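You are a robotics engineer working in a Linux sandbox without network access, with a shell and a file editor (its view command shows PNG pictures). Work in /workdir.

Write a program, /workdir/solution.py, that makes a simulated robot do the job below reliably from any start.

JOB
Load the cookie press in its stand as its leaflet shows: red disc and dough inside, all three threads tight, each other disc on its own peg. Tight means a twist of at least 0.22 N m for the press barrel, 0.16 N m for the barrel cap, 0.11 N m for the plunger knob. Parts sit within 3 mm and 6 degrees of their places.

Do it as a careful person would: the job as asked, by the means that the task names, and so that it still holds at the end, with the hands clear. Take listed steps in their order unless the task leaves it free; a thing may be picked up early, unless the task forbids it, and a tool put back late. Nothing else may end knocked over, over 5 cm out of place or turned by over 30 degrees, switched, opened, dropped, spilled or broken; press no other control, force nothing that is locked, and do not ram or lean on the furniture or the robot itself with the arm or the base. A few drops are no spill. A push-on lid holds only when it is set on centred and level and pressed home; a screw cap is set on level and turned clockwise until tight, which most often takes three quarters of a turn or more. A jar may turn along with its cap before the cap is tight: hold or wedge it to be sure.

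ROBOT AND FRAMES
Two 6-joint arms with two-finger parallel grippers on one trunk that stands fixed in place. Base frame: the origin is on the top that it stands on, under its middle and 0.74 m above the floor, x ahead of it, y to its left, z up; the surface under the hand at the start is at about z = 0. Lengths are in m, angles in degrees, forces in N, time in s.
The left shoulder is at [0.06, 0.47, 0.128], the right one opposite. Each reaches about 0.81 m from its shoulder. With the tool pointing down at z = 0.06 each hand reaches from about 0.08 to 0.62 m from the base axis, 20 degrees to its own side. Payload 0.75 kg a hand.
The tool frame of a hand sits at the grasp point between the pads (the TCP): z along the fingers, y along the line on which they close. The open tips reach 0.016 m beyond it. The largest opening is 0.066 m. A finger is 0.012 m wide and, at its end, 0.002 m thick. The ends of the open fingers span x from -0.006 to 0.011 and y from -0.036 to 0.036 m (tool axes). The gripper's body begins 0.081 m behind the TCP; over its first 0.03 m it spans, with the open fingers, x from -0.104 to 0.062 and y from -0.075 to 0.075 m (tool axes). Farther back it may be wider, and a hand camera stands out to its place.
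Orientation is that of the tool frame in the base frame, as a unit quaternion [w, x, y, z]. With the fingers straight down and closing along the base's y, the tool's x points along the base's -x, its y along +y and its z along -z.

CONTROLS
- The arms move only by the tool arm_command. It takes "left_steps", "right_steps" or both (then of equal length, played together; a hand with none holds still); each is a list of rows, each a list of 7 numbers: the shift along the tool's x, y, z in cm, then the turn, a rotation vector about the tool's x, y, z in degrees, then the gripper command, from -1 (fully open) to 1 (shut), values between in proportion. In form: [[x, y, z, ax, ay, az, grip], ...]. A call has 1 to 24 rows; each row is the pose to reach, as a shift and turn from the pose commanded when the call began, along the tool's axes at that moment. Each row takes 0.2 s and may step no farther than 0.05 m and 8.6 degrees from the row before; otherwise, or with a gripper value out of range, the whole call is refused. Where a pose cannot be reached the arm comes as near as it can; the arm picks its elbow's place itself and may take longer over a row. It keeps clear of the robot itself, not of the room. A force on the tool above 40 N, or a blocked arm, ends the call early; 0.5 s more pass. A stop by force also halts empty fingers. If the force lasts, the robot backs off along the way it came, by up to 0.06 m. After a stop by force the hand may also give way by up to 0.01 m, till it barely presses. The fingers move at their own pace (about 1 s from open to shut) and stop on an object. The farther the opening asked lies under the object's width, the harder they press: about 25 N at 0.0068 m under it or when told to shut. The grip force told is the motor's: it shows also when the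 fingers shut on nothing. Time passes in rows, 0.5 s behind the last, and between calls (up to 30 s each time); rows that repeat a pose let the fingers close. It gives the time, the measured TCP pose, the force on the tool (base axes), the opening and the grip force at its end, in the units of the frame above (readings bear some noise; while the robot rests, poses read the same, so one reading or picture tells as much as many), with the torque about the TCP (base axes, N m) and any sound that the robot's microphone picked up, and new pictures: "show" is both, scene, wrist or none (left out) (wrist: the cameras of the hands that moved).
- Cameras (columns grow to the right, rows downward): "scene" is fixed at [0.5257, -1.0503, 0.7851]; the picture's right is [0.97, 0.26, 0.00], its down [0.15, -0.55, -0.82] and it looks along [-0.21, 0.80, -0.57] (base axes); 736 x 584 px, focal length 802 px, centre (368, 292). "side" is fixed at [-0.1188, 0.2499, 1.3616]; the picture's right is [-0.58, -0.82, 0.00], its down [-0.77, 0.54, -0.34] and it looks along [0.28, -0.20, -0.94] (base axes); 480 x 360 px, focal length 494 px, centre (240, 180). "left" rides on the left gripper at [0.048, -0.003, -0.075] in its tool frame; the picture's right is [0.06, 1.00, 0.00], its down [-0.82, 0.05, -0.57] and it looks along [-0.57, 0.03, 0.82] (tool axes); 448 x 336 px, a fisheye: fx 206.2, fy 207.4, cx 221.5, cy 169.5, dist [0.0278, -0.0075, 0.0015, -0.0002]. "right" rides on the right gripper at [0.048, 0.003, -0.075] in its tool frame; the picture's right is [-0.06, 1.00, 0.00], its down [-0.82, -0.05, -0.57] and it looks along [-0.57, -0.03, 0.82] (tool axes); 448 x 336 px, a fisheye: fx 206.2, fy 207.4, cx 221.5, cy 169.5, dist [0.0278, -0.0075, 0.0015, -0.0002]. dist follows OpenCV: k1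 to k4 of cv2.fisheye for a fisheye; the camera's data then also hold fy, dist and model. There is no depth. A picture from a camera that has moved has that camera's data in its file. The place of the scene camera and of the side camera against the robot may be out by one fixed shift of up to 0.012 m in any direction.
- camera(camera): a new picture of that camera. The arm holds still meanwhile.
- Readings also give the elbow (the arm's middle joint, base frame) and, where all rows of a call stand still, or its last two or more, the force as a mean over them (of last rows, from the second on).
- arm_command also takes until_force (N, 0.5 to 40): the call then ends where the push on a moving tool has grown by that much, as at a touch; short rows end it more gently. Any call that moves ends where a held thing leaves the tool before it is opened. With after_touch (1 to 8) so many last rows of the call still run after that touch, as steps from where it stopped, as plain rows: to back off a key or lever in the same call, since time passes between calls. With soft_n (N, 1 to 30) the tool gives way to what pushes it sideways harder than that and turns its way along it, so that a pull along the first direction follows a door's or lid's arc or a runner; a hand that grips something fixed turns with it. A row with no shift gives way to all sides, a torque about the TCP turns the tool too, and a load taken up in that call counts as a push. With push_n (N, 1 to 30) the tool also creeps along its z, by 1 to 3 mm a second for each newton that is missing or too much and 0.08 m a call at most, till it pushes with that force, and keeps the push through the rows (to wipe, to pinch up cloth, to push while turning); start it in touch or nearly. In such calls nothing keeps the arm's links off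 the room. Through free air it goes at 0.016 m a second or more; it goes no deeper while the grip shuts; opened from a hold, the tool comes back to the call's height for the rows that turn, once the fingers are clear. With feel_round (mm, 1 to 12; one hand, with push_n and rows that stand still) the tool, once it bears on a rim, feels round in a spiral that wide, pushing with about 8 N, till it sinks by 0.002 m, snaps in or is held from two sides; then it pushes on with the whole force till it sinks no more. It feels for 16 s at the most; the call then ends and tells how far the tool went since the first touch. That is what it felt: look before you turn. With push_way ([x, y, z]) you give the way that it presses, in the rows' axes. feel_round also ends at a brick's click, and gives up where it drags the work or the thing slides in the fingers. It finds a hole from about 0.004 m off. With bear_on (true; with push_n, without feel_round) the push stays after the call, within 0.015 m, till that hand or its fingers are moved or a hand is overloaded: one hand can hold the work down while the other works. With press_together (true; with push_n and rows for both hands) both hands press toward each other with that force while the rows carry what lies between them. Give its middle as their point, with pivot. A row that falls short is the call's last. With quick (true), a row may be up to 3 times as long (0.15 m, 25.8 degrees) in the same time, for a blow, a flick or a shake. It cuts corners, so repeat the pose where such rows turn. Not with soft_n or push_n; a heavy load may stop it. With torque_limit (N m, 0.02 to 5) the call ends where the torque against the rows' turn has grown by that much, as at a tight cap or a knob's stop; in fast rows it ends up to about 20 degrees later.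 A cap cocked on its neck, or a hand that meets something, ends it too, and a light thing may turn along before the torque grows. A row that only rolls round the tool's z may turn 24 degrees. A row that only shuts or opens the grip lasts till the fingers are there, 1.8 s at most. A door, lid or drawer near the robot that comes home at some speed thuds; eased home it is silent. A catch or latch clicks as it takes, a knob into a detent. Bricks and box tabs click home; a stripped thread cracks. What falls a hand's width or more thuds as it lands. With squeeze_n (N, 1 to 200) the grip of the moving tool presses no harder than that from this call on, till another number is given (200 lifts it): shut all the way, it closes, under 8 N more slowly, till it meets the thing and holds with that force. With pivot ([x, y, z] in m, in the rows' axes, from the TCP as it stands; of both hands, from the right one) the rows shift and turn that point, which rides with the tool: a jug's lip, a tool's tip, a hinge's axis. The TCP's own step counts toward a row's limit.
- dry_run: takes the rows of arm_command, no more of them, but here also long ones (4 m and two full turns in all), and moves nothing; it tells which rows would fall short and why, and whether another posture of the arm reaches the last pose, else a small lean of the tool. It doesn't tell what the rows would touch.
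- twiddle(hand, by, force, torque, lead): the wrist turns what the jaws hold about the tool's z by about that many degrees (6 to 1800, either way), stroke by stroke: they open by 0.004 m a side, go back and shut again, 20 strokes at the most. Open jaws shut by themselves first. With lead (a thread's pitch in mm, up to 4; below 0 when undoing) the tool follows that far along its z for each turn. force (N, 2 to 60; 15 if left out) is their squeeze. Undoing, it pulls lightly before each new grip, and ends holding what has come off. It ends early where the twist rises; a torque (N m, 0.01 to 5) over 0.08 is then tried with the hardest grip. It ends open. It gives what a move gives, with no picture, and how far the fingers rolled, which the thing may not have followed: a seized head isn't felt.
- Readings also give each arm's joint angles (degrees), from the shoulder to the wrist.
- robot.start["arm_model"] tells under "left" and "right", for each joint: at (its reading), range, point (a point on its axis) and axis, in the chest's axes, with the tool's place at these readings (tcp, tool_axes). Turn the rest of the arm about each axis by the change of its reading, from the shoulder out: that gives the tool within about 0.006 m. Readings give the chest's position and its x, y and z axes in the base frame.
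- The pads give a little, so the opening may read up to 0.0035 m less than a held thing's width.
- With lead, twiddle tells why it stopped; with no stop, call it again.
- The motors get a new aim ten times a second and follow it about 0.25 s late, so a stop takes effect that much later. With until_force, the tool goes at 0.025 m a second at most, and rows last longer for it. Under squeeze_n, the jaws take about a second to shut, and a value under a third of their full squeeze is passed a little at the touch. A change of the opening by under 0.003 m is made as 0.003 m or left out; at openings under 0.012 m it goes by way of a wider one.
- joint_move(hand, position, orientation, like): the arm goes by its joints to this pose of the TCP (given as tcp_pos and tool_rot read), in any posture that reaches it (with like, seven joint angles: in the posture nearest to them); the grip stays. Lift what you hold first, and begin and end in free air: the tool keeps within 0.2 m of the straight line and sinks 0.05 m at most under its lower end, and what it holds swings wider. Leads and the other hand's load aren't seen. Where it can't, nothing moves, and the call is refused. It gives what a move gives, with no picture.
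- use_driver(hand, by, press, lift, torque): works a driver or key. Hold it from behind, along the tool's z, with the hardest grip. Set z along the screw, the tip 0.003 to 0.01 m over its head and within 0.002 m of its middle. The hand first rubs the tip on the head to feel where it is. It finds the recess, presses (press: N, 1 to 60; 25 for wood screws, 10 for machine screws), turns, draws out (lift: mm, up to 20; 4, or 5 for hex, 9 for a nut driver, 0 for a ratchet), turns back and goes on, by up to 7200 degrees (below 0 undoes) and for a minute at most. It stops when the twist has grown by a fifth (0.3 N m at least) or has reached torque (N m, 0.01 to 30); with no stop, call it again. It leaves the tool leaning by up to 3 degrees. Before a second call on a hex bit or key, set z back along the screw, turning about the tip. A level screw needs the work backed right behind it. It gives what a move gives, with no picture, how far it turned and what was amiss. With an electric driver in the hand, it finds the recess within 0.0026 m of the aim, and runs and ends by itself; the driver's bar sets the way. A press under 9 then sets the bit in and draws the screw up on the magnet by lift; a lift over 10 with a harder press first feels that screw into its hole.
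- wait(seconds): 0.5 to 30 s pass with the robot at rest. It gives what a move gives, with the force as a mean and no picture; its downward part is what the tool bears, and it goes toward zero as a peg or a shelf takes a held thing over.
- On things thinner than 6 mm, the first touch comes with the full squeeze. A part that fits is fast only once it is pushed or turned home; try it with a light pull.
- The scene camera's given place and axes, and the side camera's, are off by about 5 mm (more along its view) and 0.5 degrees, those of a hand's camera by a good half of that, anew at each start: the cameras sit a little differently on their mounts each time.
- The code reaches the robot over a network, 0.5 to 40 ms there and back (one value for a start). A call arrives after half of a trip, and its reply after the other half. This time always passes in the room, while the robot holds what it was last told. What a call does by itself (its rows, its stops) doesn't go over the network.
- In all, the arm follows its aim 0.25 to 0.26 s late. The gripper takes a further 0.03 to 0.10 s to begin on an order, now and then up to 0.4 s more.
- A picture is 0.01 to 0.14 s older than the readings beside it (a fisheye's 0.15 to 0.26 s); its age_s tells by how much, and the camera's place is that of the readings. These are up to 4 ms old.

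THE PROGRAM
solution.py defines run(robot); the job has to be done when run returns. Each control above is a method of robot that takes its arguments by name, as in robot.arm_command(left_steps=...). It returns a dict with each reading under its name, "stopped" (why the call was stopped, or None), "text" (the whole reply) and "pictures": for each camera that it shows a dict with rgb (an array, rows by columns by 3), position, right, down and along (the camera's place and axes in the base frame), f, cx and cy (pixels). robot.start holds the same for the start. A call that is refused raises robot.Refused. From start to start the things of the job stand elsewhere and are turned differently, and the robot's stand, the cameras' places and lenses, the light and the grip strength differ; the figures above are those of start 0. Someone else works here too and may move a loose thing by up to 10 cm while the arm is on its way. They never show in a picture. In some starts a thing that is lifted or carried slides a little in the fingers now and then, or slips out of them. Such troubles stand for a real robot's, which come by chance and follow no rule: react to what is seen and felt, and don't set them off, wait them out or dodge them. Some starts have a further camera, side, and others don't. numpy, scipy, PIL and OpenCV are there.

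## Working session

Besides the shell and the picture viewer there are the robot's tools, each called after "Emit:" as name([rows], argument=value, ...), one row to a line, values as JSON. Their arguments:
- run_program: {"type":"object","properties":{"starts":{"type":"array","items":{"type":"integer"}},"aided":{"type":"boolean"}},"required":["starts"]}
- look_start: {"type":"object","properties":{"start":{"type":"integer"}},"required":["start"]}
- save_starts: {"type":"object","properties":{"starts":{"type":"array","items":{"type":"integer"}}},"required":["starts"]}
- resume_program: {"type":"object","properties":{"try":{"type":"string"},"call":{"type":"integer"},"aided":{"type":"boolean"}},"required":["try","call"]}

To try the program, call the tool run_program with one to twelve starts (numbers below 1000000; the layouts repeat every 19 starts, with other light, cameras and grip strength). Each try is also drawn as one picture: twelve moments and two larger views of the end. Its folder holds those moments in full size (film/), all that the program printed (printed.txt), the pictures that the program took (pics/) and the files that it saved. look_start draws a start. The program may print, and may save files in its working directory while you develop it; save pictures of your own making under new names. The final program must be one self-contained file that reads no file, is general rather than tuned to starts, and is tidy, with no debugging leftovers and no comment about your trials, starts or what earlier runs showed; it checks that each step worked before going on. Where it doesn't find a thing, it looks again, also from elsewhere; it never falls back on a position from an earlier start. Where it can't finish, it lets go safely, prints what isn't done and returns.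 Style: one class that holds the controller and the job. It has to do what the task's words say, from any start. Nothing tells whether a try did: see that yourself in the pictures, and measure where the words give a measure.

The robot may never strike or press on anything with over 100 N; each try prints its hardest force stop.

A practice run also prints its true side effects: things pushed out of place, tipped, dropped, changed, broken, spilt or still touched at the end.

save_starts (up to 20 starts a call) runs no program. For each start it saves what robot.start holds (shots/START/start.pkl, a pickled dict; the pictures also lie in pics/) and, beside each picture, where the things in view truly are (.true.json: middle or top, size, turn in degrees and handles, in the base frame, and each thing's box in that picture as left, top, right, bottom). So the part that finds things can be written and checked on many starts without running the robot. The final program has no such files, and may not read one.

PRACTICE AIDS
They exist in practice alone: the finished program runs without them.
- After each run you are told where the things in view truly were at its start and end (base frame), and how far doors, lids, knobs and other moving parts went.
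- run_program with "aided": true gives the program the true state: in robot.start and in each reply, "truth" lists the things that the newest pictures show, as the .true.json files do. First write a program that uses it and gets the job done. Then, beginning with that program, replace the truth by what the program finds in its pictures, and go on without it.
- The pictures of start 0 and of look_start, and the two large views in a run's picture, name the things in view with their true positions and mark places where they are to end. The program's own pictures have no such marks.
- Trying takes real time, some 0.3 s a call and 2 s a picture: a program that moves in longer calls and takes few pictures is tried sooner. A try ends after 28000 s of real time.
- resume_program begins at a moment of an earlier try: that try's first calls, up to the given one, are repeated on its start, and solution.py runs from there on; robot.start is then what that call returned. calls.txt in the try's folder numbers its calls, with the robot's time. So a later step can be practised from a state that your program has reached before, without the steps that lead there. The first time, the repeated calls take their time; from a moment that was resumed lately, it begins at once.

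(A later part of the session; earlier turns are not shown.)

```bash
cd /workdir && cat src/e_hands.py src/e_hands2.py src/f_screw.py
```

```text
    # ------------------------------------------------------------ choosing grasps

    def stance(self, arm, frame, grasp, rise, ignore, gap=OPENING, spins=None):
        """The best tool pose for holding a part at `frame`, with a free way up by `rise`, and its cost."""
        best = SimpleNamespace(cost=np.inf)
        for spin in np.arange(0, 360, 15) * DEG if spins is None else spins:
            tool = frame @ on_table(0, 0, spin) @ inverse(grasp)
            path = [self.solve(arm, shifted(tool, z * UP)) for z in (0, rise / 2, rise)]
            if abs(tool[2, 1]) > 0.2 or any(q is None for q in path):
                continue
            q = np.array(path)
            cost = (0.8 * np.abs(q[:, 3]).max() + 0.25 * np.abs(q[:, 5]).max()
                    + 6 * max(25 * DEG - np.abs(q[:, 4]).min(), 0) + 2 * max(30 * DEG - q[:, 2].min(), 0))
            if cost < best.cost and np.ptp(q, axis=0).max() < 50 * DEG:
                room = self.clearance(arm, path, ignore, gap, landing=True).min()
                cost += 150 * max(0.015 - room, 0) if room > 0.001 else np.inf
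                if cost < best.cost:
                    best = SimpleNamespace(cost=cost, tool=tool, spin=spin, q=path[0], room=room)
        return best

    def home(self, name, z):
        """A part's upright pose over its place, with its foot at the height `z`."""
        receiver = PARTS[name].receiver
        if receiver == "stand":
            return self.stand @ on_table(*PEGS.get(name, (WELL_X, 0)), z=z)
        return on_table(*self.places[receiver][:2, 3], z=z + self.stand[2, 3])

    @staticmethod
    def clear_height(name):
        """The height at which a part's foot is well clear of all that it goes into or over."""
        return PARTS["knob" if name == "cap" else name].rim + 0.025

    def home_stance(self, arm, name, grasp, ignore=()):
        part = PARTS[name]
        rise = self.clear_height(name) - part.release
        beneath = [name] if name in PEGS else [name, *self.placed]
        return self.stance(arm, self.home(name, part.release), grasp, rise, [*beneath, *ignore], part.opening)

    def choose_grasp(self, name, frame, homeward=True):
        """The arm and grasp that best take a part from `frame` and, if `homeward`, bring it to its place."""
        part = PARTS[name]
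        leans = {"barrel": (75, 65, -75), "knob": (30, 20, 40)}.get(name, (0, 15, 30, 45, -20, 58))
        frames = [frame, frame @ END_FOR_END] if name == "barrel" and not self.barrel_end_known else [frame]
        ignore = [name, "arm", *self.placed] if self.on_stand(frame) else [name, "arm"]
        best = SimpleNamespace(cost=np.inf)
        for arm, (rank, lean), frame in product(self.arms, enumerate(leans), frames):
            grasp = grasp_frame(part.grip, lean * DEG)
            pick = self.stance(arm, frame, grasp, self.headroom(name, frame) + 0.035, ignore)
            cost = 0.4 * rank + pick.cost
            if cost < best.cost and homeward:
                cost += self.home_stance(arm, name, grasp, ["arm"]).cost
            if cost < best.cost:
                best = SimpleNamespace(cost=cost, arm=arm, grasp=grasp, frame=frame, tool=pick.tool)
        return best

    def on_stand(self, frame):
        return (np.abs(apply(inverse(self.stand), frame[:3, 3])[:2]) < STAND_HALF).all()

    @staticmethod
    def headroom(name, frame):
        """How far over its grasp the fingertips are clear of a part."""
        part = PARTS[name]
        return (part.radius if tilt(frame) > 45 * DEG else part.height - part.grip) + 0.012

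    # ------------------------------------------------------------ taking and putting

    def close_in(self, arm, name, tool, heights, doubt=LOOSE):
        """Come down toward a grasp, following the part by eye. Returns the tool's pose for the grasp, or None."""
        for height in heights:
            for _ in range(4):
                self.settle(arm, shifted(tool, height * UP), 0.0015)
                seen = self.sight(self.look(arm), name, doubt)
                if seen is None:
                    return None
                corrected = seen @ inverse(self.places[name]) @ tool
                moved, tool, self.places[name] = length((corrected - tool)[:3, 3]), corrected, seen
                if moved < 0.004:
                    break
        return tool

    def take(self, name):
        """Pick a part up, if possible in a grasp that can bring it to its place. Returns the arm."""
        part = PARTS[name]
        for _ in range(5):
            plan = self.choose_grasp(name, self.places[name])
            if np.isinf(plan.cost):
                plan = self.choose_grasp(name, self.places[name], homeward=False)
            if np.isinf(plan.cost):
                raise Trouble(f"no hand can get at the {name} part")
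            arm, self.places[name] = plan.arm, plan.frame
            low = self.headroom(name, plan.frame)
            self.park(self.other(arm))
            self.set_fingers(arm, OPENING)
            self.travel(arm, self.solve(arm, shifted(plan.tool, (low + 0.035) * UP)))
            tool = self.close_in(arm, name, plan.tool, (low + 0.035, low))
            if tool is not None and self.grasp(arm, name, tool, low):
                return arm
            self.search(arm, name)
        raise Trouble(f"the {name} part could not be picked up")

    def grasp(self, arm, name, tool, low):
        """Go down round a part, shut the fingers and lift; False if they don't hold it."""
        part = PARTS[name]
        self.settle(arm, shifted(tool, low * UP))
        if self.sink(arm, tool) < 0.004:
            self.set_fingers(arm, 0, DOUGH_SQUEEZE if name == "dough" else 200)
            if abs(arm.gap - part.width + 0.001) < 0.004:
                arm.held, arm.grasp = name, inverse(self.tool(arm)) @ self.places[name]
                arm.grasp[1, 3] -= apply(arm.grasp, part.grip * UP)[1]
            else:
                self.set_fingers(arm, OPENING)
        self.glide(arm, shifted(tool, (low + 0.035) * UP), 0.01, free=False)
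        return arm.held is not None

    def release(self, arm):
        name, arm.held = arm.held, None
        self.set_fingers(arm, PARTS[name].opening)
        self.lift(arm, self.headroom(name, self.places[name]) + (0.045 if name == "cap" else 0.015))

    def free_spots(self, name):
        """Points of the table with room for a part, the nearest to the well first."""
        spots = table_grid(0.03, 0, np.array([[0.1, -0.3], [0.52, 0.4]])).reshape(-1, 3)
        rooms = [length(np.maximum(np.abs(apply(inverse(self.stand), spots)[:, :2]) - STAND_HALF, 0)),
                 -apply(inverse(self.leaflet), spots)[:, 0], length(spots) - 0.06]
        rooms += [length((spots - arm.shoulder)[:, :2]) - 0.12 for arm in self.arms]
        rooms += [length((spots - tray)[:, :2]) - 0.06 for tray in self.trays]
        rooms += [length((spots - middle(other, frame))[:, :2]) - self.extent(other)
                  for other, frame in self.places.items() if other != name]
        spots = spots[np.min(rooms, axis=0) > self.extent(name) + 0.025]
        return spots[np.argsort(length(spots - self.home("ring", 0)[:3, 3]))]

    @staticmethod
    def extent(name):
        part = PARTS[name]
        return np.hypot(part.radius, part.height / 2) if name == "barrel" else part.radius

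    def set_down(self, arm):
        """Put the held part on a free spot of the table from which a hand can bring it to its place."""
        name, arm.held = arm.held, None
        rest, yaws = (resting_poses(name)[0][0], np.arange(0, 360, 45) * DEG) if name == "barrel" else (pose(), (0,))
        rise, best, tool = self.headroom(name, rest) + 0.035, np.inf, None
        for rank, spot in enumerate(self.free_spots(name)[::2]):
            for yaw in yaws:
                frame = on_table(*spot[:2], yaw) @ rest
                stance = self.stance(arm, frame, arm.grasp, rise, [name, "arm"])
                if stance.cost < best and (cost := stance.cost + min(self.choose_grasp(name, frame).cost, 50)) < best:
                    best, tool = cost, stance.tool
            if best < 2 + 0.3 * rank:
                break
        arm.held = name
        if tool is None:
            raise Trouble(f"there is no room to put the {name} part down")
        self.travel(arm, self.solve(arm, shifted(tool, rise * UP)))
        self.settle(arm, shifted(tool, 0.01 * UP), 0.003)
        self.sink(arm, shifted(tool, -0.001 * UP), 0.003)
        self.release(arm)
        self.places[name] = tool @ arm.grasp

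    def lift(self, arm, rise):
        q = self.joints(arm)
        path = self.straight(arm, q, shifted(self.tool(arm), rise * UP), 0.01)
        self.follow(arm, path or [self.raised(arm, q, z) for z in np.linspace(0, rise, 6)[1:]], free=False)

    def carrying(self, arm, frame, yaw):
        """The tool's pose that has the held part upright at `frame`, with the hand's heading `yaw`."""
        tool = pose(frame[:3, 3]) @ inverse(arm.grasp)
        return about(frame[:3, 3], (yaw + np.pi / 2 - heading(tool[:3, 1])) * UP) @ tool

    def ease(self, arm, tool, depth):
        """Enter a close fit edge first: dip one edge past the rim, slide till it bears, and come upright.

        `tool` has the held part upright with its foot at the rim.
        """
        part, foot = PARTS[arm.held], apply(tool, arm.grasp[:3, 3])
        outward = -1 if arm.held == "cap" else 1
        dip = min(depth, 0.006)
        keys = np.array([(8 * DEG, -0.003, 0.004), (8 * DEG, -0.003, -0.7 * dip), (8 * DEG, 0.0015, -dip),
                         (0, 0.0015, -dip), (0, 0.0005, -depth)])
        keys = np.vstack([keys[:1]] + [np.linspace(a, b, 5)[1:] for a, b in zip(keys, keys[1:])])
        options = []
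        for way in np.cross(tool[:3, 1], UP) * [[1], [-1]]:
            poses = [shifted(about(foot + part.radius * way, angle * np.cross(UP, way)) @ tool, outward * slide * way + z * UP)
                     for angle, slide, z in keys]
            path = [self.solve(arm, each, self.joints(arm), bend=0.5 * LEAST_BEND) for each in poses]
            if all(q is not None for q in path):
                room = self.clearance(arm, path[8:9], [arm.held, *self.placed], landing=True)[0]
                options.append((min(room, 0.02) + 0.01 * path[0][2], poses[0], path))
        if not options:
            return self.glide(arm, shifted(tool, -depth * UP), 0.002, free=False)
        _, first, path = max(options, key=lambda option: option[0])
        self.settle(arm, first, 0.001, point=arm.grasp[:3, 3])
        return self.follow(arm, path[1:], free=False)

    def enter(self, arm, yaw, offset, rim, floor, eased):
        """Lower the held part from over `rim` to `floor`. Returns the height at which its foot then shows."""
        name = arm.held
        self.settle(arm, self.carrying(arm, self.home(name, rim + 0.012), yaw), 0.004)
        self.sight_held(arm)
        tool = shifted(self.carrying(arm, self.home(name, rim), yaw), offset)
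        if eased:
            self.ease(arm, tool, rim - floor)
        else:
            self.settle(arm, shifted(tool, 0.005 * UP), point=arm.grasp[:3, 3])
        self.sink(arm, shifted(tool, (floor - rim) * UP), 0.002)
        self.sight_held(arm)
        return self.places[name][2, 3] - self.stand[2, 3]

    def insert(self, arm):
        """Bring the held part to its place and let it go."""
        name = arm.held
        part = PARTS[name]
        floor = THREADS[name].seat if name == "barrel" else max(part.release - 0.001, part.rim - 0.012)
        for ahead, aside in ((0, 0), (0, 0), (1.5, 0), (-1.5, 0), (0, 1.5), (0, -1.5), (3, 0), (-3, 0)):
            self.sight_held(arm)
            yaw = self.aim_at_home(arm)
            offset = turn_z(yaw) @ (ahead, aside, 0) / 1e3
            above = self.home(name, self.clear_height(name))
            self.travel(arm, self.solve(arm, self.carrying(arm, above, yaw), bend=0.5 * LEAST_BEND))
            entered = name != "cap" or self.enter(arm, yaw, offset, ROD_ENTRY, ROD_ENTRY - 0.016, False) < ROD_ENTRY - 0.012
            if entered:
                foot = self.enter(arm, yaw, offset, part.rim, floor, name in ("ring", "barrel", "plunger", "cap"))
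                entered = foot < max(part.release, floor) + 0.0035
            if name == "barrel" and foot < (part.seat + floor) / 2:
                self.lift(arm, 0.04)
                arm.grasp, self.barrel_end_known = arm.grasp @ END_FOR_END, True
                raise Trouble("the barrel's thread did not catch, so its other end goes down")
            if entered:
                self.sink(arm, shifted(self.tool(arm), (self.home(name, part.release)[2, 3] - self.places[name][2, 3]) * UP))
                self.release(arm)
                self.places[name] = self.home(name, part.seat)
                return
            self.lift(arm, above[2, 3] - self.places[name][2, 3])
        raise Trouble(f"the {name} part does not go into its place")

    def aim_at_home(self, arm):
        """Measure what is to receive the held part, and return the heading that the hand is to have there."""
        name = arm.held
        part = PARTS[name]
        stance = self.home_stance(arm, name, arm.grasp)
        yaw = None if np.isinf(stance.cost) else heading(stance.tool[:3, 1]) - np.pi / 2
        point = np.array([*PEGS.get(name, (WELL_X, 0)), min(part.rim, 0.12)])
        seen = self.sight_stack(arm, part.receiver, point, (0, 15, 30, 45), yaw)
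        if seen is None:
            raise Trouble(f"the {part.receiver} part is not in its place")
        if part.receiver != "stand":
            self.places[part.receiver][:2, 3] = apply(seen, PARTS[part.receiver].height * UP)[:2]
        stance = self.home_stance(arm, name, arm.grasp)
        if np.isinf(stance.cost):
            raise Trouble(f"the {arm.name} hand cannot bring the {name} part to its place")
        return heading(stance.tool[:3, 1]) - np.pi / 2

    def inspect(self, arm, name):
        """How far a part that has been put in the stand is from its place: shift, and tilt."""
        point = apply(inverse(self.stand), middle(name, self.places[name]))
        seen = self.sight_stack(arm, name, point, (30, 15, 45, 0), doubt=JUST_PUT)
        return None if seen is None else (seen[:3, 3] - self.places[name][:3, 3], tilt(seen))

    # ------------------------------------------------------------ screwing

    def sweeps(self, arm, name):
        """For a hand that turns a part: each lean with its postures in clockwise order, None where there is none."""
        frame = pose(self.places[name][:3, 3])
        for lean in np.array([0, 12, 22, 35]) * DEG:
            grasp = grasp_frame(THREADS[name].grip, lean, TURNING_PAD)
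            spins = self.bearing(arm, frame[:3, 3]) + np.arange(160, -161, -10) * DEG
            tools = [frame @ on_table(0, 0, spin) @ inverse(grasp) for spin in spins]
            postures = [self.solve(arm, tool) if self.solve(arm, shifted(tool, 0.035 * UP)) is not None else None for tool in tools]
            postures = [q if q is not None and abs(q[4]) > 20 * DEG
                        and self.clearance(arm, [q], ["arm", *self.placed], OPENING)[0] > 0.01 else None for q in postures]
            yield lean, postures

    def holds(self, arm, name):
        """The ways in which a hand can come in from the side and hold a thread's base."""
        thread = THREADS[name]
        frame = on_table(*self.places[name][:2, 3])
        for lean, aside in product(thread.leans, np.arange(-75, 76, 15) * DEG):
            yaw = self.bearing(arm, frame[:3, 3]) + aside
            tool = frame @ on_table(0, 0, yaw + np.pi * (lean < 0)) @ inverse(grasp_frame(thread.height, lean * DEG))
            back = turn_z(yaw) @ (-0.06, 0, 0.01)
            path = [self.solve(arm, shifted(tool, share * back)) for share in (0, 0.5, 1)]
            if all(q is not None for q in path) and np.ptp(path, axis=0).max() < 45 * DEG:
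                room = self.clearance(arm, path, ["arm", thread.base, "red", "dough"], PARTS[thread.base].opening, True).min()
                cost = 0.5 * abs(path[0][3]) + 6 * max(20 * DEG - abs(path[0][4]), 0) + 150 * max(0.012 - room, 0)
                if room > 0.001:
                    yield SimpleNamespace(arm=arm, tool=tool, back=back, q=path[0], cost=cost)

    def choose_screwing(self, name):
        """The holding hand's way in, and the turning hand's first posture and stroke beside it."""
        best = SimpleNamespace(cost=np.inf)
        for arm in self.arms:
            holds = list(self.holds(self.other(arm), name))
            for lean, postures in self.sweeps(arm, name):
                spheres = [None if q is None else self.spheres(arm, q, OPENING) for q in postures]
                for hold in holds:
                    others = self.spheres(hold.arm, hold.q, PARTS[THREADS[name].base].opening)
                    first = None
                    for k, own in enumerate(spheres):
                        if own is None or (length(own[:, None, :3] - others[:, :3]) - own[:, 3:] - others[:, 3]).min() < 0.01:
                            first = None
                        elif first is None or np.abs(postures[k] - postures[k - 1]).max() > 25 * DEG:
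                            first = k
                        elif k - first > 4 and (cost := hold.cost + 4 * lean + 25 / (k - first)) < best.cost:
                            best = SimpleNamespace(cost=cost, arm=arm, hold=hold, q=postures[first], stroke=(k - first) * 10 * DEG)
        if np.isinf(best.cost):
            raise Trouble(f"the hands cannot get at the {name} part together")
        return best

    def stroke(self, arm, holder, name, tool, angle, push):
        """Grip a part and turn it clockwise. Returns how far it went and whether the twist ended that."""
        thread = THREADS[name]
        pitch = (PARTS[name].seat - thread.seat) / thread.turns
        if self.sink(arm, tool) > 0.004:
            raise Trouble(f"the fingers do not get round the {name} part")
        unloaded = self.reply[arm.name + "_wrist_force"][2]
        self.set_fingers(arm, 0)
        before = self.tool(arm)
        for pressed in np.arange(1, 11) * 0.002:
            self.press(arm, 0.002)
            if not push or self.reply[arm.name + "_wrist_force"][2] - unloaded > push:
                break
        self.set_fingers(holder, 0)
        for hand, part in ((arm, name), (holder, thread.base)):
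            if abs(hand.gap - PARTS[part].width + 0.001) > 0.004:
                raise Trouble(f"the {hand.name} hand does not hold the {part} part")
        axis, path = apply(before, (0, 0, TURNING_PAD[2])), [self.joints(arm)]
        for turned in np.linspace(0, angle, 2 + int(angle / (7 * DEG)))[1:]:
            goal = shifted(about(axis, -turned * UP) @ before, -(pressed + pitch * turned / (2 * np.pi)) * UP)
            q = self.solve(arm, goal, path[-1], bend=0.5 * LEAST_BEND)
            if q is None or np.abs(q - path[-1]).max() > 25 * DEG:
                break
            path.append(q)
        ended = self.follow(arm, path[1:], free=False, torque_limit=thread.torque)
        turned = (heading(before[:3, 1]) - heading(self.tool(arm)[:3, 1]) + 10 * DEG) % (2 * np.pi) - 10 * DEG
        self.set_fingers(holder, PARTS[thread.base].opening)
        self.set_fingers(arm, OPENING)
        return turned, bool(ended) and "torque" in ended

    def screw(self, name):
        """Turn a part till its twist ends two strokes in a row, the second one at once."""
        thread, part = THREADS[name], PARTS[name]
        plan = self.choose_screwing(name)
        arm, holder = plan.arm, plan.hold.arm
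        self.park(arm)
        self.set_fingers(holder, PARTS[thread.base].opening)
        mark = "barrel" if name == "barrel" else "cap"
        planned = self.places[name][:3, 3].copy()
        seen = self.sight_stack(holder, mark, np.array([WELL_X, 0, thread.height]), (30, 15, 45, 0))
        if seen is None or length((seen[:3, 3] - planned)[:2]) > 0.008:
            raise Trouble(f"the {mark} part is not where it was")
        hold = shifted(plan.hold.tool, (seen[:3, 3] - planned) * (1, 1, 0))
        self.travel(holder, self.solve(holder, shifted(hold, plan.hold.back)))
        for share in (0.7, 0):
            self.settle(holder, shifted(hold, share * plan.hold.back), back=0.2 * plan.hold.back)
        low = part.height - thread.grip + 0.012
        grasp = inverse(self.forward(arm, plan.q)) @ pose(planned)
        self.set_fingers(arm, OPENING)
        self.travel(arm, self.solve(arm, shifted(self.forward(arm, plan.q), (low + 0.012) * UP), plan.q))
        total, stops = 0.0, 0
        while total < (thread.turns + 4) * 2 * np.pi:
            seen = self.sight(self.without(self.look(arm), [name] if name != mark else []), mark, SEATED)
            if seen is None:
                raise Trouble(f"the {mark} part is not where it was")
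            done = min(total / (2 * np.pi) / thread.turns, 1)
            self.places[name] = self.home(name, part.seat + done * (thread.seat - part.seat))
            self.places[name][:2, 3] = self.places[mark][:2, 3] = apply(seen, 0.85 * PARTS[mark].height * UP)[:2]
            tool = pose(self.places[name][:3, 3]) @ inverse(grasp)
            self.settle(arm, shifted(tool, low * UP), 0.0007 if name == "cap" else 0.0012)
            beyond = (total + plan.stroke) / (2 * np.pi) - thread.turns + 0.5
            push = min(9 + 3 * beyond, 18) if name == "knob" and (beyond > 0 or stops) else 0
            turned, stopped = self.stroke(arm, holder, name, tool, plan.stroke, push)
            total += max(turned, 20 * DEG)
            stops = 0 if not stopped else stops + 1 if turned < 35 * DEG else 1
            self.lift(arm, low + 0.012)
            if stops == 2:
                break
            self.swing(arm, self.solve(arm, shifted(tool, (low + 0.012) * UP), plan.q))
        self.park(arm)
        self.glide(holder, shifted(hold, plan.hold.back), 0.01, free=False)
        if stops < 2:
            raise Trouble(f"the {name} part does not come tight")
        self.places[name] = self.home(name, thread.seat)
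        self.tight.append(name)
```

```bash
cd /workdir && cat build.py devbase.py x2.py e5.py lib2.py t23.py ed.py
```

```text
import sys,glob
parts=sorted(glob.glob('src/[a-y]_*.py'))
s=''.join(open(p).read() for p in parts)
open('core.py','w').write(s)
if len(sys.argv)>1: s+='\n'+open('devbase.py').read()+''.join('\n'+open(f).read() for f in sys.argv[1:])
else: s+=open('src/z_run.py').read()
open('solution.py','w').write(s)
import pickle, time, traceback, copy, sys
np.set_printoptions(suppress=True, linewidth=200, precision=2)
class Spy:
    """logs calls"""
    def __init__(s, robot):
        s._r=robot; s.start=robot.start; s.Refused=robot.Refused; s.n=0; s.log=[]; s.truth={}
        for t in robot.start.get('truth') or []: s.truth[t['name']]=t
    def __getattr__(s, name):
        f=getattr(s._r,name)
        def g(**k):
            try: o=f(**k)
            except s.Refused as e:
                print('REFUSED',name,e,{a:np.round(b,3).tolist() for a,b in k.items() if a in('position','like')}); raise
            s.n+=1
            for t in o.get('truth') or []: s.truth[t['name']]=t
            s.log.append((s.n,name,k,{a:b for a,b in o.items() if a not in('pictures','truth')}))
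            extra=[l for l in o['text'].split('\n') if not l.startswith(('t:','left_','right_','chest','taken')) and 'joints allow' not in l]
            if extra and name!='dry_run': print(f'   [{s.n} {name} t={o.get("t")}]',' | '.join(extra)[:400])
            return o
        return g
class Dev(CookiePressLoader):
    def __init__(s, robot):
        s.views=[]
        super().__init__(Spy(robot))
    def look(s, arm, *a, **k):
        v=super().look(arm,*a,**k); v.n=s.robot.n; v.held=arm.held; v.grasp=arm.grasp; v.gap=arm.gap
        d=dict(vars(v)); d['arm']=arm.name; d['rgb']=np.clip(v.rgb,0,255).astype(np.uint8); d['free']=v.free.astype(np.uint8); d['truth']=dict(s.robot.truth); d['stand']=s.stand; d['places']=dict(s.places); d['t']=s.reply['t']
        s.views.append(d)
        return v
    def dump(s):
        import gzip
        with gzip.open('dev.pkl.gz','wb',compresslevel=1) as f: pickle.dump(dict(views=s.views,log=s.robot.log,start={k:v for k,v in s.robot.start.items() if k!='pictures'},arms=s.arms),f)
    def checkpoint(s,tag):
        d={k:v for k,v in vars(s).items() if k not in('robot','views')}
        pickle.dump((d,s.robot.n,s.robot.truth),open(f'ck_{tag}.pkl','wb')); print(f'== checkpoint {tag} call {s.robot.n} t={s.reply["t"]}')
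    @classmethod
    def restore(cls,robot,path):
        s=cls.__new__(cls); d,n,truth=pickle.load(open(path,'rb')); vars(s).update(d); s.robot=Spy(robot); s.robot.n=n; s.robot.truth=truth; s.views=[]
        return s
    NAMES=dict(stand='press stand',ring='nose ring',barrel='press barrel',dough='chilled dough log',plunger='press plunger',cap='barrel cap',knob='plunger knob',leaflet='press leaflet',red='red disc',blue='blue disc',green='green disc',yellow='yellow disc',saucer='white saucer',drainer='ribbed drainer')
    def true(s,name): return s.robot.truth.get(s.NAMES[name])
    def true_frame(s,name):
        t=s.true(name)
        if t is None: return None
        R=turn_z(t['yaw']*DEG)@turn_y(t['tilt']*DEG) if t['tilt']>45 else turn_z(t['yaw']*DEG)
        return pose(np.array(t['centre'])-R[:,2]*PARTS[name].height/2,R)
    def cheat(s):
        for n in PARTS:
            f=s.true_frame(n)
            if f is not None: s.places[n]=f
        t=s.true('leaflet')
        if t: s.leaflet=on_table(t['centre'][0],t['centre'][1],(t['yaw']+90)*DEG)@on_table(-0.0965,0)
    def tell(s,*names,cam='scene'):
        s.robot.camera(camera=cam)
        for n in names:
            t=s.true(n); print('   truth',n,{k:v for k,v in t.items() if k not in('name','box','size')})
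    def say(s,arm,tag=''):
        r=s.reply; T=s.tool(arm)
        print(f'{tag} [{s.robot.n}] t={r["t"]} tcp {(T[:3,3]*1000).round(1)} z-axis {(T[:2,2]/DEG).round(1)} F {r[arm.name+"_wrist_force"]} M {r[arm.name+"_wrist_torque"]} gap {arm.gap*1000:.1f} gf {r[arm.name+"_gripper_force"]} stop {r["stopped"]}')

_fit=fit; FITLOG=[]
def fit(views,shape,frame,doubt,*a,**k):
    r=_fit(views,shape,frame,doubt,*a,**k); FITLOG.append(r); return r
def lastfits(n=2): return ' '.join(f'{r.share:.2f}/{r.visible:.0f}' for r in FITLOG[-n:])
class Job(Dev):
    def rel(s,name):
        t,st=s.true(name),s.true('stand')
        if not t or not st: return None
        F=on_table(*st['centre'][:2],st['yaw']*DEG); p=apply(inverse(F),t['centre'])[:2]-PEGS.get(name,(WELL_X,0))
        return f"{name} {(p*1000).round(1)} z{t['foot_top_z'][0]*1000:.0f} t{t['tilt']} y{t['yaw']:.0f}"
    def report(s,*names):
        s.robot.camera(camera='scene'); print('  TRUTH',' | '.join(str(s.rel(n)) for n in names or s.placed))
    def err(s,name,F):
        t,st=s.true(name),s.true('stand')
        if not t or F is None: return None
        return ((middle(name,F)-t['centre'])*1000).round(1)
    def sight(s,view,name,doubt):
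        r=super().sight(view,name,doubt); s.views[-1]['tag']=name; s.views[-1]['seen']=r
        print(f'   [{s.robot.n}] sight',name,lastfits(),'err',s.err(name,r),'tilt',None if r is None else round(tilt(r)/DEG,1)); return r
    def sight_held(s,arm):
        g=arm.grasp; r=super().sight_held(arm); n=arm.held; s.views[-1]['tag']='held'; s.views[-1]['seen']=s.places[n]; t=s.true(n)
        print(f'   [{s.robot.n}] held',n,lastfits(),'change',((apply(arm.grasp,PARTS[n].grip*UP)-apply(g,PARTS[n].grip*UP))*1000).round(1),round(length(arm.grasp[:3,2]-g[:3,2])/DEG,1),'err',s.err(n,s.places[n]),'foot',round(s.places[n][2,3]*1000,1),'tilt',round(tilt(s.places[n])/DEG,1),t and t['tilt'],'F',s.reply[arm.name+'_wrist_force']); return r
    def track_stand(s,view):
        r=super().track_stand(view); st=s.true('stand')
        print(f'   [{s.robot.n}] stand',r,lastfits(1),'err',((s.stand[:3,3]-[*st['centre'][:2],0])*1000).round(1),round(wrapped(heading(s.stand[:,0])-st['yaw']*DEG)/DEG,1)); return r
    def choose_grasp(s,name,frame,homeward=True):
        p=super().choose_grasp(name,frame,homeward)
        if sys._getframe(1).f_code.co_name=='take': print(' plan',name,round(p.cost,2),*(() if np.isinf(p.cost) else (p.arm.name,'lean',round(np.arctan2(-p.grasp[0,2],-p.grasp[2,2])/DEG))))
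        return p
    def choose_screwing(s,name):
        p=super().choose_screwing(name); print(' plan screw',name,round(p.cost,2),p.arm.name,'lean',round(180-tilt(s.forward(p.arm,p.q))/DEG),'stroke',round(p.stroke/DEG),'holder',(p.hold.q/DEG).round(),'lean',round(180-tilt(p.hold.tool)/DEG)); return p
    def stroke(s,arm,holder,name,tool,angle,push):
        r=super().stroke(arm,holder,name,tool,angle,push); print(f'   [{s.robot.n}] stroke',round(r[0]/DEG),r[1],'push',round(push),end=''); s.report(name,THREADS[name].base); return r
    def survey(s,*a):
        r=super().survey(*a); print(' survey missing',r,' '.join(f'{n}:{length(s.err(n,F)):.0f}' for n,F in s.places.items() if s.true(n))); return r
    def put(c,n):
        for k in range(4):
            try:
                arm=next((a for a in c.arms if a.held==n),None) or c.take(n); c.insert(arm); break
            except Trouble as e:
                print(' TROUBLE',e)
                if k==3: raise
                for a in c.arms:
                    if a.held: c.set_down(a); c.report(n)
        c.placed.append(n); r=c.inspect(arm,n); print(' inspect',n,r and (r[0]*1000,r[1]/DEG)); c.report(); c.checkpoint(n)
    def go(c):
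        for n in PARTS:
            if n not in c.placed: c.put(n)
            if n in THREADS and n not in c.tight: c.screw(n); c.report(); c.checkpoint(n+'_tight')
def run(robot):
    t0=time.time(); c=Job.restore(robot,'/workdir/runs/047_start0/ck_red.pkl')
    for a in c.arms: a.learnt_lag=np.zeros((2,6))
    try: c.go()
    except Exception: traceback.print_exc(file=sys.stdout,chain=False); c.checkpoint('fail')
    c.dump(); print('real',time.time()-t0)
import gzip,pickle,sys,glob,numpy as np,cv2
from core import *
np.set_printoptions(suppress=True, linewidth=200, precision=2)
def rundir(n): return glob.glob(f'runs/{int(n):03d}_*')[0]
def loadrun(n):
    d=pickle.load(gzip.open(rundir(n)+'/dev.pkl.gz'))
    V=[]
    for v in d['views']:
        v=SimpleNamespace(**v); v.rgb=v.rgb.astype(np.float32); v.free=v.free.astype(np.float32); V.append(v)
    d['views']=V; return d
def sheet(ims,cols,out='v/a.png'):
    h=max(i.shape[0] for i in ims);w=max(i.shape[1] for i in ims); W=np.zeros((h*((len(ims)+cols-1)//cols),w*cols,3),np.uint8)
    for k,im in enumerate(ims): W[k//cols*h:k//cols*h+im.shape[0],k%cols*w:k%cols*w+im.shape[1]]=np.clip(im,0,255)
    cv2.imwrite(out,W[:,:,::-1])
def crop(v,P,half=60,scale=4,draw=None,label=None,gain=1):
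    """zoomed crop round point P, upright; draw: list of (points,colour)"""
    c=project(v,np.array(P,float)); M=np.array([[-scale,0,scale*(c[0]+half)],[0,-scale,scale*(c[1]+half)]],float)
    im=cv2.warpAffine(np.clip(v.rgb*gain,0,255).astype(np.uint8),M,(int(2*half*scale),)*2,flags=cv2.INTER_CUBIC)
    for pts,col in draw or []:
        if len(pts):
            for p in project(v,np.array(pts))@M[:,:2].T+M[:,2]: cv2.circle(im,(int(p[0]*16),int(p[1]*16)),14,col,-1,cv2.LINE_AA,4)
    if label: cv2.putText(im,str(label),(3,14),0,.5,(255,255,0),1,cv2.LINE_AA)
    return im
def load(run,start):
    d=pickle.load(gzip.open(f'runs/{int(run):03d}_start{start}/dev.pkl.gz')); V=[]
    for v in d['views']:
        v=SimpleNamespace(**v); v.rgb=v.rgb.astype(np.float32); v.free=v.free.astype(np.float32); V.append(v)
    d['views']=V; return d
NAMES=dict(stand='press stand',ring='nose ring',barrel='press barrel',dough='chilled dough log',plunger='press plunger',cap='barrel cap',knob='plunger knob',leaflet='press leaflet',red='red disc',blue='blue disc',green='green disc',yellow='yellow disc',saucer='white saucer',drainer='ribbed drainer')
from lib2 import *
def show(run,start,ns,half=75,scale=3,cols=3):
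    d=load(run,start); ims=[]
    for v in d['views']:
        if v.n in ns:
            n=v.held if getattr(v,'tag',None)=='held' else getattr(v,'tag',None)
            if n not in PARTS: ims.append(cv2.resize(np.rot90(v.rgb,2),None,fx=1,fy=1)); continue
            F=v.seen if v.seen is not None else v.places[n]
            C=part_shape(n)(apply(inverse(F),v.pose[:3,3])); w=SimpleNamespace(**vars(v)); w.rgb=v.rgb*(.75+.25*v.free[...,None])
            ims.append(crop(w,middle(n,F),half*(1.6 if v.tag=='held' else 1),scale/(1.6 if v.tag=='held' else 1),draw=[(apply(F,c.points),(0,255,0)) for c in C if len(c.points)],label=f'{v.n} {n}',gain=1.2))
    sheet(ims,cols)
if __name__=='__main__': show(sys.argv[1],sys.argv[2],list(map(int,sys.argv[3:])))
def edit(p,*pairs):
    p='/workdir/'+p; s=open(p).read()
    for a,b in pairs:
        if isinstance(a,tuple):
            i=s.index(a[0]); j=s.index(a[1],i) if a[1] else len(s); s=s[:i]+b+s[j:]
        else:
            assert a in s,(p,a); s=s.replace(a,b)
    open(p,'w').write(s)
```

```bash
cd /workdir && cut -c1-230 runs/050_start0/printed.txt | head -150
```

```text
 plan barrel 1.09 left lean 75
   [204] sight barrel 1.00/84 1.00/84 err [-0.8  0.8  0.4] tilt 90.0
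   [207] sight barrel 1.00/80 1.00/80 err [-0.5  0.7  0.3] tilt 90.0
   [214] held barrel 1.00/76 1.00/76 change [ 0.1 -0.7  0.2] 0.3 err [-1.5  0.4 -0.1] foot 100.1 tilt 90.1 90 F [1.1, -0.3, -2.6]
   [217] stand True 0.98/47 err [-0.8  1.5  0.3] 0.0
   [217] sight ring 0.97/120 0.97/120 err [-0.6  1.6 -0.4] tilt 0.2
REFUSED joint_move it found no way there; nothing moved {'position': [0.27, -0.069, 0.196], 'like': [66.263, 14.837, 0.0, 108.991, -18.387, -23.221, 12.999]}
   [224] held barrel 0.99/75 0.97/75 change [-1.2  1.2  0.3] 0.3 err [-1.   1.8 -1.6] foot 54.4 tilt 0.5 179 F [0.5, 0.6, 1.2]
   [229] held barrel 0.97/76 0.97/76 change [-0.2  0.1 -0.3] 0.0 err [-1.4  1.4 -1.8] foot 32.2 tilt 0.1 179 F [-2.1, 3.2, 0.1]
 TROUBLE the barrel's thread did not catch, so its other end goes down
REFUSED joint_move it found no way there; nothing moved {'position': [0.389, 0.252, 0.187], 'like': [31.407, -3.375, 0.0, 103.603, 4.683, 63.015, 163.615]}
REFUSED joint_move it found no way there; nothing moved {'position': [0.407, 0.087, 0.179], 'like': [48.706, 5.514, 0.0, 105.927, -6.533, 20.374, 88.533]}
  TRUTH barrel [  11. -351.] z-3 t90 y45
 plan barrel 0.39 left lean 75
   [245] sight barrel 1.00/88 1.00/88 err [-0.9  0.2  0.5] tilt 90.0
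   [249] sight barrel 1.00/84 1.00/84 err [-1.   0.3  0.4] tilt 90.0
   [252] sight barrel 1.00/82 1.00/82 err [-1.2  0.4  0.4] tilt 90.0
   [262] held barrel 1.00/75 1.00/75 change [-0.1  1.   0.1] 0.5 err [-0.6  0.3  0.4] foot 99.9 tilt 90.6 90 F [0.6, -0.3, -1.9]
   [267] stand True 0.95/57 err [-1.   1.3  0.1] -0.0
   [267] sight ring 0.97/120 0.97/120 err [-0.4  1.2 -0.4] tilt 0.2
REFUSED joint_move it found no way there; nothing moved {'position': [0.268, -0.071, 0.196], 'like': [66.5, 15.086, 0.0, 108.846, -17.842, -23.581, 12.853]}
   [274] held barrel 0.97/75 0.97/75 change [-1.3 -0.7  0. ] 0.2 err [-0.9  1.5 -1.5] foot 54.5 tilt 0.3 0 F [-0.2, -0.3, 0.0]
   [282] held barrel 1.00/75 1.00/74 change [-0.4  0.3  0.2] 1.8 err [-1.7  1.6 -1.7] foot 34.3 tilt 0.6 0 F [-2.0, 4.7, 6.8]
   [289] stand True 0.92/60 err [-1.4  1.1 -0.3] -0.4
   [289] sight barrel 1.00/73 1.00/73 err [-1.5  1.5 -1.8] tilt 0.3
 inspect barrel (array([-0.42,  0.09, -1.48]), np.float64(0.3219478431482095))
  TRUTH ring [-0.9  1. ] z22 t0 y-93 | red [-0.4  0.1] z25 t0 y-81 | barrel [-0.9  1. ] z36 t0 y96
== checkpoint barrel call 290 t=328.5
 plan screw barrel 6.0 left lean 22 stroke 90 holder [ 43.  18. 134. -64. -49.  28.] lean 65
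   [295] stand True 0.91/150 err [-1.5  1.2  0.4] -0.3
   [295] sight barrel 1.00/78 1.00/78 err [-2.3 -0.1 -0.3] tilt 0.6
   [305] sight barrel 1.00/34 1.00/34 err [-2.5  1.4  0.3] tilt 0.2
   [314] stroke 89 False push 0  TRUTH barrel [-0.9  1. ] z35 t0 y6 | ring [-0.9  1. ] z22 t0 y-94
   [319] sight barrel 1.00/32 0.97/32 err [-2.2  1.8  1.3] tilt 0.2
   [328] stroke 90 False push 0  TRUTH barrel [-0.4  0.1] z34 t0 y-83 | ring [-0.4  0.1] z22 t0 y-95
   [333] sight barrel 1.00/33 1.00/33 err [-2.1  1.1  1.5] tilt 0.2
   [341] stroke 90 False push 0  TRUTH barrel [-1.4 -0.3] z33 t0 y-173 | ring [-1.4 -0.3] z22 t0 y-95
   [346] sight barrel 1.00/34 1.00/34 err [-2.7  1.6  1.7] tilt 0.4
   [354] stroke 90 False push 0  TRUTH barrel [-0.  -0.8] z33 t0 y96 | ring [-0.  -0.8] z22 t0 y-96
   [359] sight barrel 0.97/30 0.97/30 err [-2.3  1.4  0.8] tilt 0.3
   [367] stroke 90 False push 0  TRUTH barrel [ 0.9 -0.4] z32 t0 y7 | ring [ 0.9 -0.4] z22 t0 y-96
   [372] sight barrel 1.00/33 1.00/33 err [-2.6  1.4  1. ] tilt 0.3
   [380] stroke 90 False push 0  TRUTH barrel [ 0.9 -0.4] z31 t0 y-83 | ring [ 0.9 -0.4] z22 t0 y-96
   [385] sight barrel 0.97/33 1.00/33 err [-2.5  1.6  1.2] tilt 0.3
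   [393 arm_command t=479.4] stopped in row 4 (left hand): the torque grew by the amount asked; the commanded pose is now the measured one
   [395] stroke 19 True push 0  TRUTH barrel [ 0.9 -0.4] z31 t0 y-90 | ring [ 0.9 -0.4] z22 t0 y-96
   [400] sight barrel 0.97/34 0.97/34 err [-2.3  1.3  0.4] tilt 0.4
   [408 arm_command t=497.4] stopped in row 3 (left hand): the torque grew by the amount asked; the commanded pose is now the measured one
   [410] stroke 4 True push 0  TRUTH barrel [0.5 0.5] z31 t0 y-92 | ring [0.5 0.5] z22 t0 y-98
  TRUTH ring [0.5 0.5] z22 t0 y-98 | red [ 0.9 -0.4] z25 t0 y-86 | barrel [0.5 0.5] z31 t0 y-92
== checkpoint barrel_tight call 415 t=506.4
 plan dough 1.71 left lean 30
   [423] sight dough 0.85/74 0.85/74 err [-1.   0.5 -0.1] tilt 0.0
   [426] sight dough 0.86/77 0.89/77 err [-1.7  0.7 -0.2] tilt 0.0
   [432] held dough 0.39/59 0.36/58 change [0. 0. 0.] 0.0 err [-1.2  1.   0.3] foot 59.3 tilt 0.1 0 F [0.1, -0.7, -2.0]
   [436] stand True 1.00/54 err [-1.3  0.8 -0.2] -0.2
   [436] sight barrel 0.99/68 0.99/68 err [-2.4  1.7 -0.3] tilt 0.2
   [442] held dough 0.58/59 0.58/59 change [-1.2  0.1  3.9] 1.9 err [-0.5 -4.6 -3.9] foot 140.1 tilt 2.1 0 F [1.8, -4.9, -0.3]
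   [448] held dough 0.59/58 0.56/57 change [-1.2  0.5  1.8] 14.3 err [ 1.4 -6.8 -5.6] foot 119.3 tilt 14.0 19 F [1.7, -4.7, -0.5]
   [454] stand True 0.90/102 err [-1.7  0.4  0. ] -0.0
   [454] sight dough 0.54/78 0.54/78 err None tilt None
 inspect dough None
  TRUTH ring [0.5 0.5] z22 t0 y-95 | red [-0.  -0.8] z25 t0 y-83 | barrel [0.5 0.5] z31 t0 y-89 | dough [-0.4  0.1] z31 t0 y92
== checkpoint dough call 455 t=558.4
 plan plunger 0.49 right lean 15
   [464] sight plunger 0.88/77 0.88/77 err [-1.9  0.5  0. ] tilt 0.0
   [467] sight plunger 0.86/77 0.86/77 err [-2.   0.2  0. ] tilt 0.0
   [479] held plunger 0.70/71 0.70/71 change [ 4.4 -0.1 -2.3] 3.7 err [-1.7 -2.6  0.7] foot 75.8 tilt 3.7 0 F [0.6, -3.8, -2.4]
   [484] stand True 0.87/78 err [-2.5  1.2 -0.2] -0.1
   [484] sight barrel 1.00/25 1.00/25 err [-0.8  1.  -0.2] tilt 0.1
   [490] held plunger 0.68/71 0.68/71 change [ 0.1  0.1 -0.7] 0.2 err [-3.7 -2.1  2.2] foot 142.2 tilt 0.4 4 F [-0.3, 0.3, 0.4]
   [495] held plunger 0.46/70 0.50/70 change [0. 0. 0.] 0.0 err [-4.3 -2.   1.9] foot 117.9 tilt 0.4 4 F [-1.2, -1.2, -0.7]
   [504] stand True 0.90/98 err [-1.8  0.6  0.2] -0.1
   [504] sight plunger 0.85/77 0.85/77 err [-1.   0.7  0.5] tilt 0.4
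 inspect plunger (array([-1.04,  0.1 ,  0.33]), np.float64(0.3768259265349488))
  TRUTH ring [-0.4  0.1] z22 t0 y-95 | red [-0.9 -1.2] z25 t0 y-83 | barrel [-0.4  0.1] z31 t0 y-89 | dough [-0.9  1. ] z31 t0 y92 | plunger [0.5 0.5] z91 t0 y37
== checkpoint plunger call 505 t=624.1
 plan cap 0.45 right lean 15
   [512] sight cap 0.93/84 0.92/84 err [-2.   0.9 -0.6] tilt 0.0
   [516] sight cap 0.80/87 0.79/87 err [-2.   0.8 -0.8] tilt 0.0
   [525] held cap 1.00/70 1.00/70 change [-0.6 -0.6  1.2] 0.7 err [-1.5  0.3 -1. ] foot 53.5 tilt 0.9 0 F [1.4, 2.5, -1.0]
   [528] stand True 0.87/75 err [-1.4  0.6  0.2] -0.2
   [528] sight barrel 0.91/32 0.91/32 err [-0.8  1.   0.2] tilt 0.2
   [534] held cap 1.00/70 1.00/70 change [-0.4 -0.1  0.1] 0.6 err [-1.1  1.3 -1.4] foot 178.1 tilt 0.4 1 F [0.3, 0.6, 0.1]
   [539] held cap 0.87/71 0.89/71 change [ 0.2  0.  -0.1] 0.6 err [-1.   0.8 -1.4] foot 148.1 tilt 0.6 0 F [-0.1, 0.3, 0.2]
   [542] held cap 0.84/71 0.84/71 change [-0.2 -0.2  0.2] 0.2 err [-0.7  1.3 -0.7] foot 142.8 tilt 0.3 0 F [0.0, -0.5, -0.2]
   [546] held cap 0.79/71 0.79/71 change [0.2 0.  0.1] 0.1 err [-1.4  0.7 -0.7] foot 122.8 tilt 0.1 0 F [1.4, 3.3, -2.0]
   [551] stand True 0.87/96 err [-1.4  1.3  0.3] -0.1
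   [551] sight cap 0.90/88 0.90/88 err [-0.7  2.  -1.4] tilt 0.3
 inspect cap (array([-0.02,  0.17, -2.21]), np.float64(0.3039266777764491))
  TRUTH ring [-0.4  0.1] z22 t0 y-95 | red [-0.9 -1.2] z25 t0 y-83 | barrel [-0.4  0.1] z31 t0 y-89 | dough [-1.4 -0.3] z31 t0 y92 | plunger [-0.9 -1.2] z91 t0 y36 | cap [-0.4  0.1] z124 t0 y161
== checkpoint cap call 552 t=685.0
 plan screw cap 1.42 right lean 0 stroke 320 holder [-61.  33. 111.  30. -52. -17.] lean 85
   [557] stand True 0.89/68 err [-1.4  1.1 -0.5] -0.1
   [557] sight cap 0.90/88 0.90/88 err [-0.9  0.8 -1.2] tilt 0.3
   [569] sight cap 0.75/84 0.75/84 err [-0.7  1.5 -1.3] tilt 0.3
   [578] stroke 320 False push 0  TRUTH cap [ 0.9 -0.4] z121 t0 y-159 | barrel [ 0.9 -0.4] z31 t0 y-89
   [583] sight cap 0.77/84 0.77/84 err [-0.9  1.  -1.5] tilt 0.1
   [594 arm_command t=760.8] stopped in row 9 (right hand): the torque grew by the amount asked; the commanded pose is now the measured one
   [596] stroke 223 True push 0  TRUTH cap [-0.4  0.1] z119 t0 y-20 | barrel [-0.4  0.1] z31 t0 y-90
   [601] sight cap 0.76/84 0.76/84 err [-1.5  1.5 -1.5] tilt 0.1
   [607 arm_command t=777.5] stopped in row 3 (right hand): the torque grew by the amount asked; the commanded pose is now the measured one
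   [609] stroke 6 True push 0  TRUTH cap [ 0.9 -0.4] z119 t0 y-20 | barrel [ 0.9 -0.4] z31 t0 y-91
  TRUTH ring [ 0.9 -0.4] z22 t0 y-97 | red [-0.  -0.8] z25 t0 y-85 | barrel [ 0.9 -0.4] z31 t0 y-91 | dough [-0.4  0.1] z31 t0 y90 | plunger [-0.  -0.8] z91 t0 y34 | cap [ 0.9 -0.4] z119 t0 y-20
== checkpoint cap_tight call 615 t=788.1
 plan knob 0.61 left lean 20
   [623] sight knob 0.61/50 0.61/50 err [-1.9  0.9 -0.5] tilt 0.0
   [626] sight knob 0.82/52 0.80/52 err [-2.4  1.3 -0.5] tilt 0.0
   [632] held knob 0.84/37 0.83/36 change [0.3 0.6 0.7] 4.9 err [-1.3  1.  -0.8] foot 56.7 tilt 4.6 0 F [1.4, -0.3, -2.4]
   [637] stand True 0.98/52 err [-0.7  1.1 -0.3] -0.1
   [637] sight cap 0.90/87 0.90/87 err [-1.1  0.5 -1.5] tilt 0.4
 TROUBLE the left hand cannot bring the knob part to its place
  TRUTH knob [-110.4  -76.6] z0 t0 y-88
 plan knob 0.14 left lean 30
   [652] sight knob 0.83/54 0.83/54 err [-2.7  2.6 -0.5] tilt 0.0
   [655] sight knob 0.79/57 0.79/57 err [-2.6  2.7 -0.6] tilt 0.0
   [665] held knob 0.74/34 0.74/34 change [ 0.9  0.6 -1.3] 3.3 err [-3.9  4.   0.6] foot 58.1 tilt 3.3 1 F [1.0, -0.9, -1.2]
   [670] stand True 0.98/57 err [-0.8  1.3 -0.1] -0.2
   [670] sight cap 0.91/87 0.91/87 err [-1.4  0.6 -1.3] tilt 0.3
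   [676] held knob 0.74/34 0.74/35 change [-0.3 -0.6  0.5] 0.6 err [-2.2  3.4  0.5] foot 193.0 tilt 1.0 4 F [1.8, -4.9, 0.7]
   [685] held knob 0.58/33 0.45/34 change [ 0.1  0.4 -0.3] 5.3 err [-2.4  4.1  0.5] foot 176.1 tilt 5.1 1 F [0.5, 0.2, 3.1]
   [686 arm_command t=882.8] heard: thud
   [690] stand True 0.97/39 err [-1.   1.  -0.1] -0.1
   [690] sight knob 0.21/55 0.19/57 err None tilt None
 inspect knob None
  TRUTH ring [ 0.9 -0.4] z22 t0 y-97 | red [-0.  -0.8] z25 t0 y-85 | barrel [ 0.9 -0.4] z31 t0 y-91 | dough [-0.4  0.1] z31 t0 y90 | plunger [0.5 0.5] z91 t0 y34 | cap [ 0.9 -0.4] z119 t0 y-20 | knob [-185.8 -511.1] z-6 t90 y160
== checkpoint knob call 691 t=886.2
 plan screw knob 1.57 right lean 0 stroke 320 holder [-69.  22. 113.   0. -40.   0.] lean 85
   [695] stand True 0.98/56 err [-1.1  0.8 -0.4] -0.1
   [695] sight cap 0.91/88 0.91/88 err [-1.1 -0.4 -2.3] tilt 0.1
   [706] sight cap 0.78/43 0.78/43 err [-0.6  0.9 -1.3] tilt 0.1
Traceback (most recent call last):
  File "solution.py", line 1562, in run
    try: c.go()
         ~~~~^^
  File "solution.py", line 1557, in go
    if n in THREADS and n not in c.tight: c.screw(n); c.report(); c.checkpoint(n+'_tight')
                                          ~~~~~~~^^^
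  File "solution.py", line 1434, in screw
    turned, stopped = self.stroke(arm, holder, name, tool, plan.stroke, push)
                      ~~~~~~~~~~~^^^^^^^^^^^^^^^^^^^^^^^^^^^^^^^^^^^^^^^^^^^^
  File "solution.py", line 1541, in stroke
    r=super().stroke(arm,holder,name,tool,angle,push); print(f'   [{s.robot.n}] stroke',round(r[0]/DEG),r[1],'push',round(push),end=''); s.report(name,THREADS[name].base); return r
  File "solution.py", line 1388, in stroke
    raise Trouble(f"the {hand.name} hand does not hold the {part} part")
<run_path>.Trouble: the right hand does not hold the knob part
== checkpoint fail call 711 t=915.7
real 764.1554110050201
```

View /workdir/start0/pics/000_scene.png

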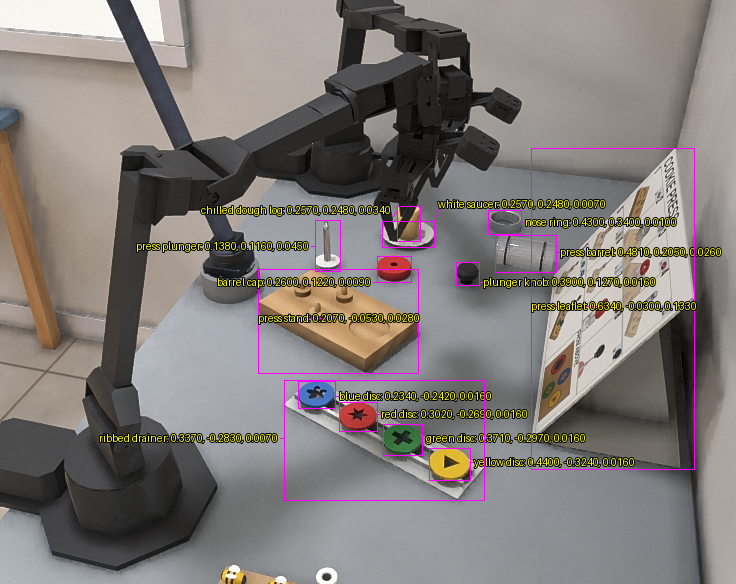

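```bash
cd /workdir && python3 t23.py 50 0 432 442 448 479 490 495 626 632 655 665 676 685 && python3 -c "
import cv2;print(cv2.imread('v/a.png').shape)"
```

```text
(1800, 1350, 3)
```

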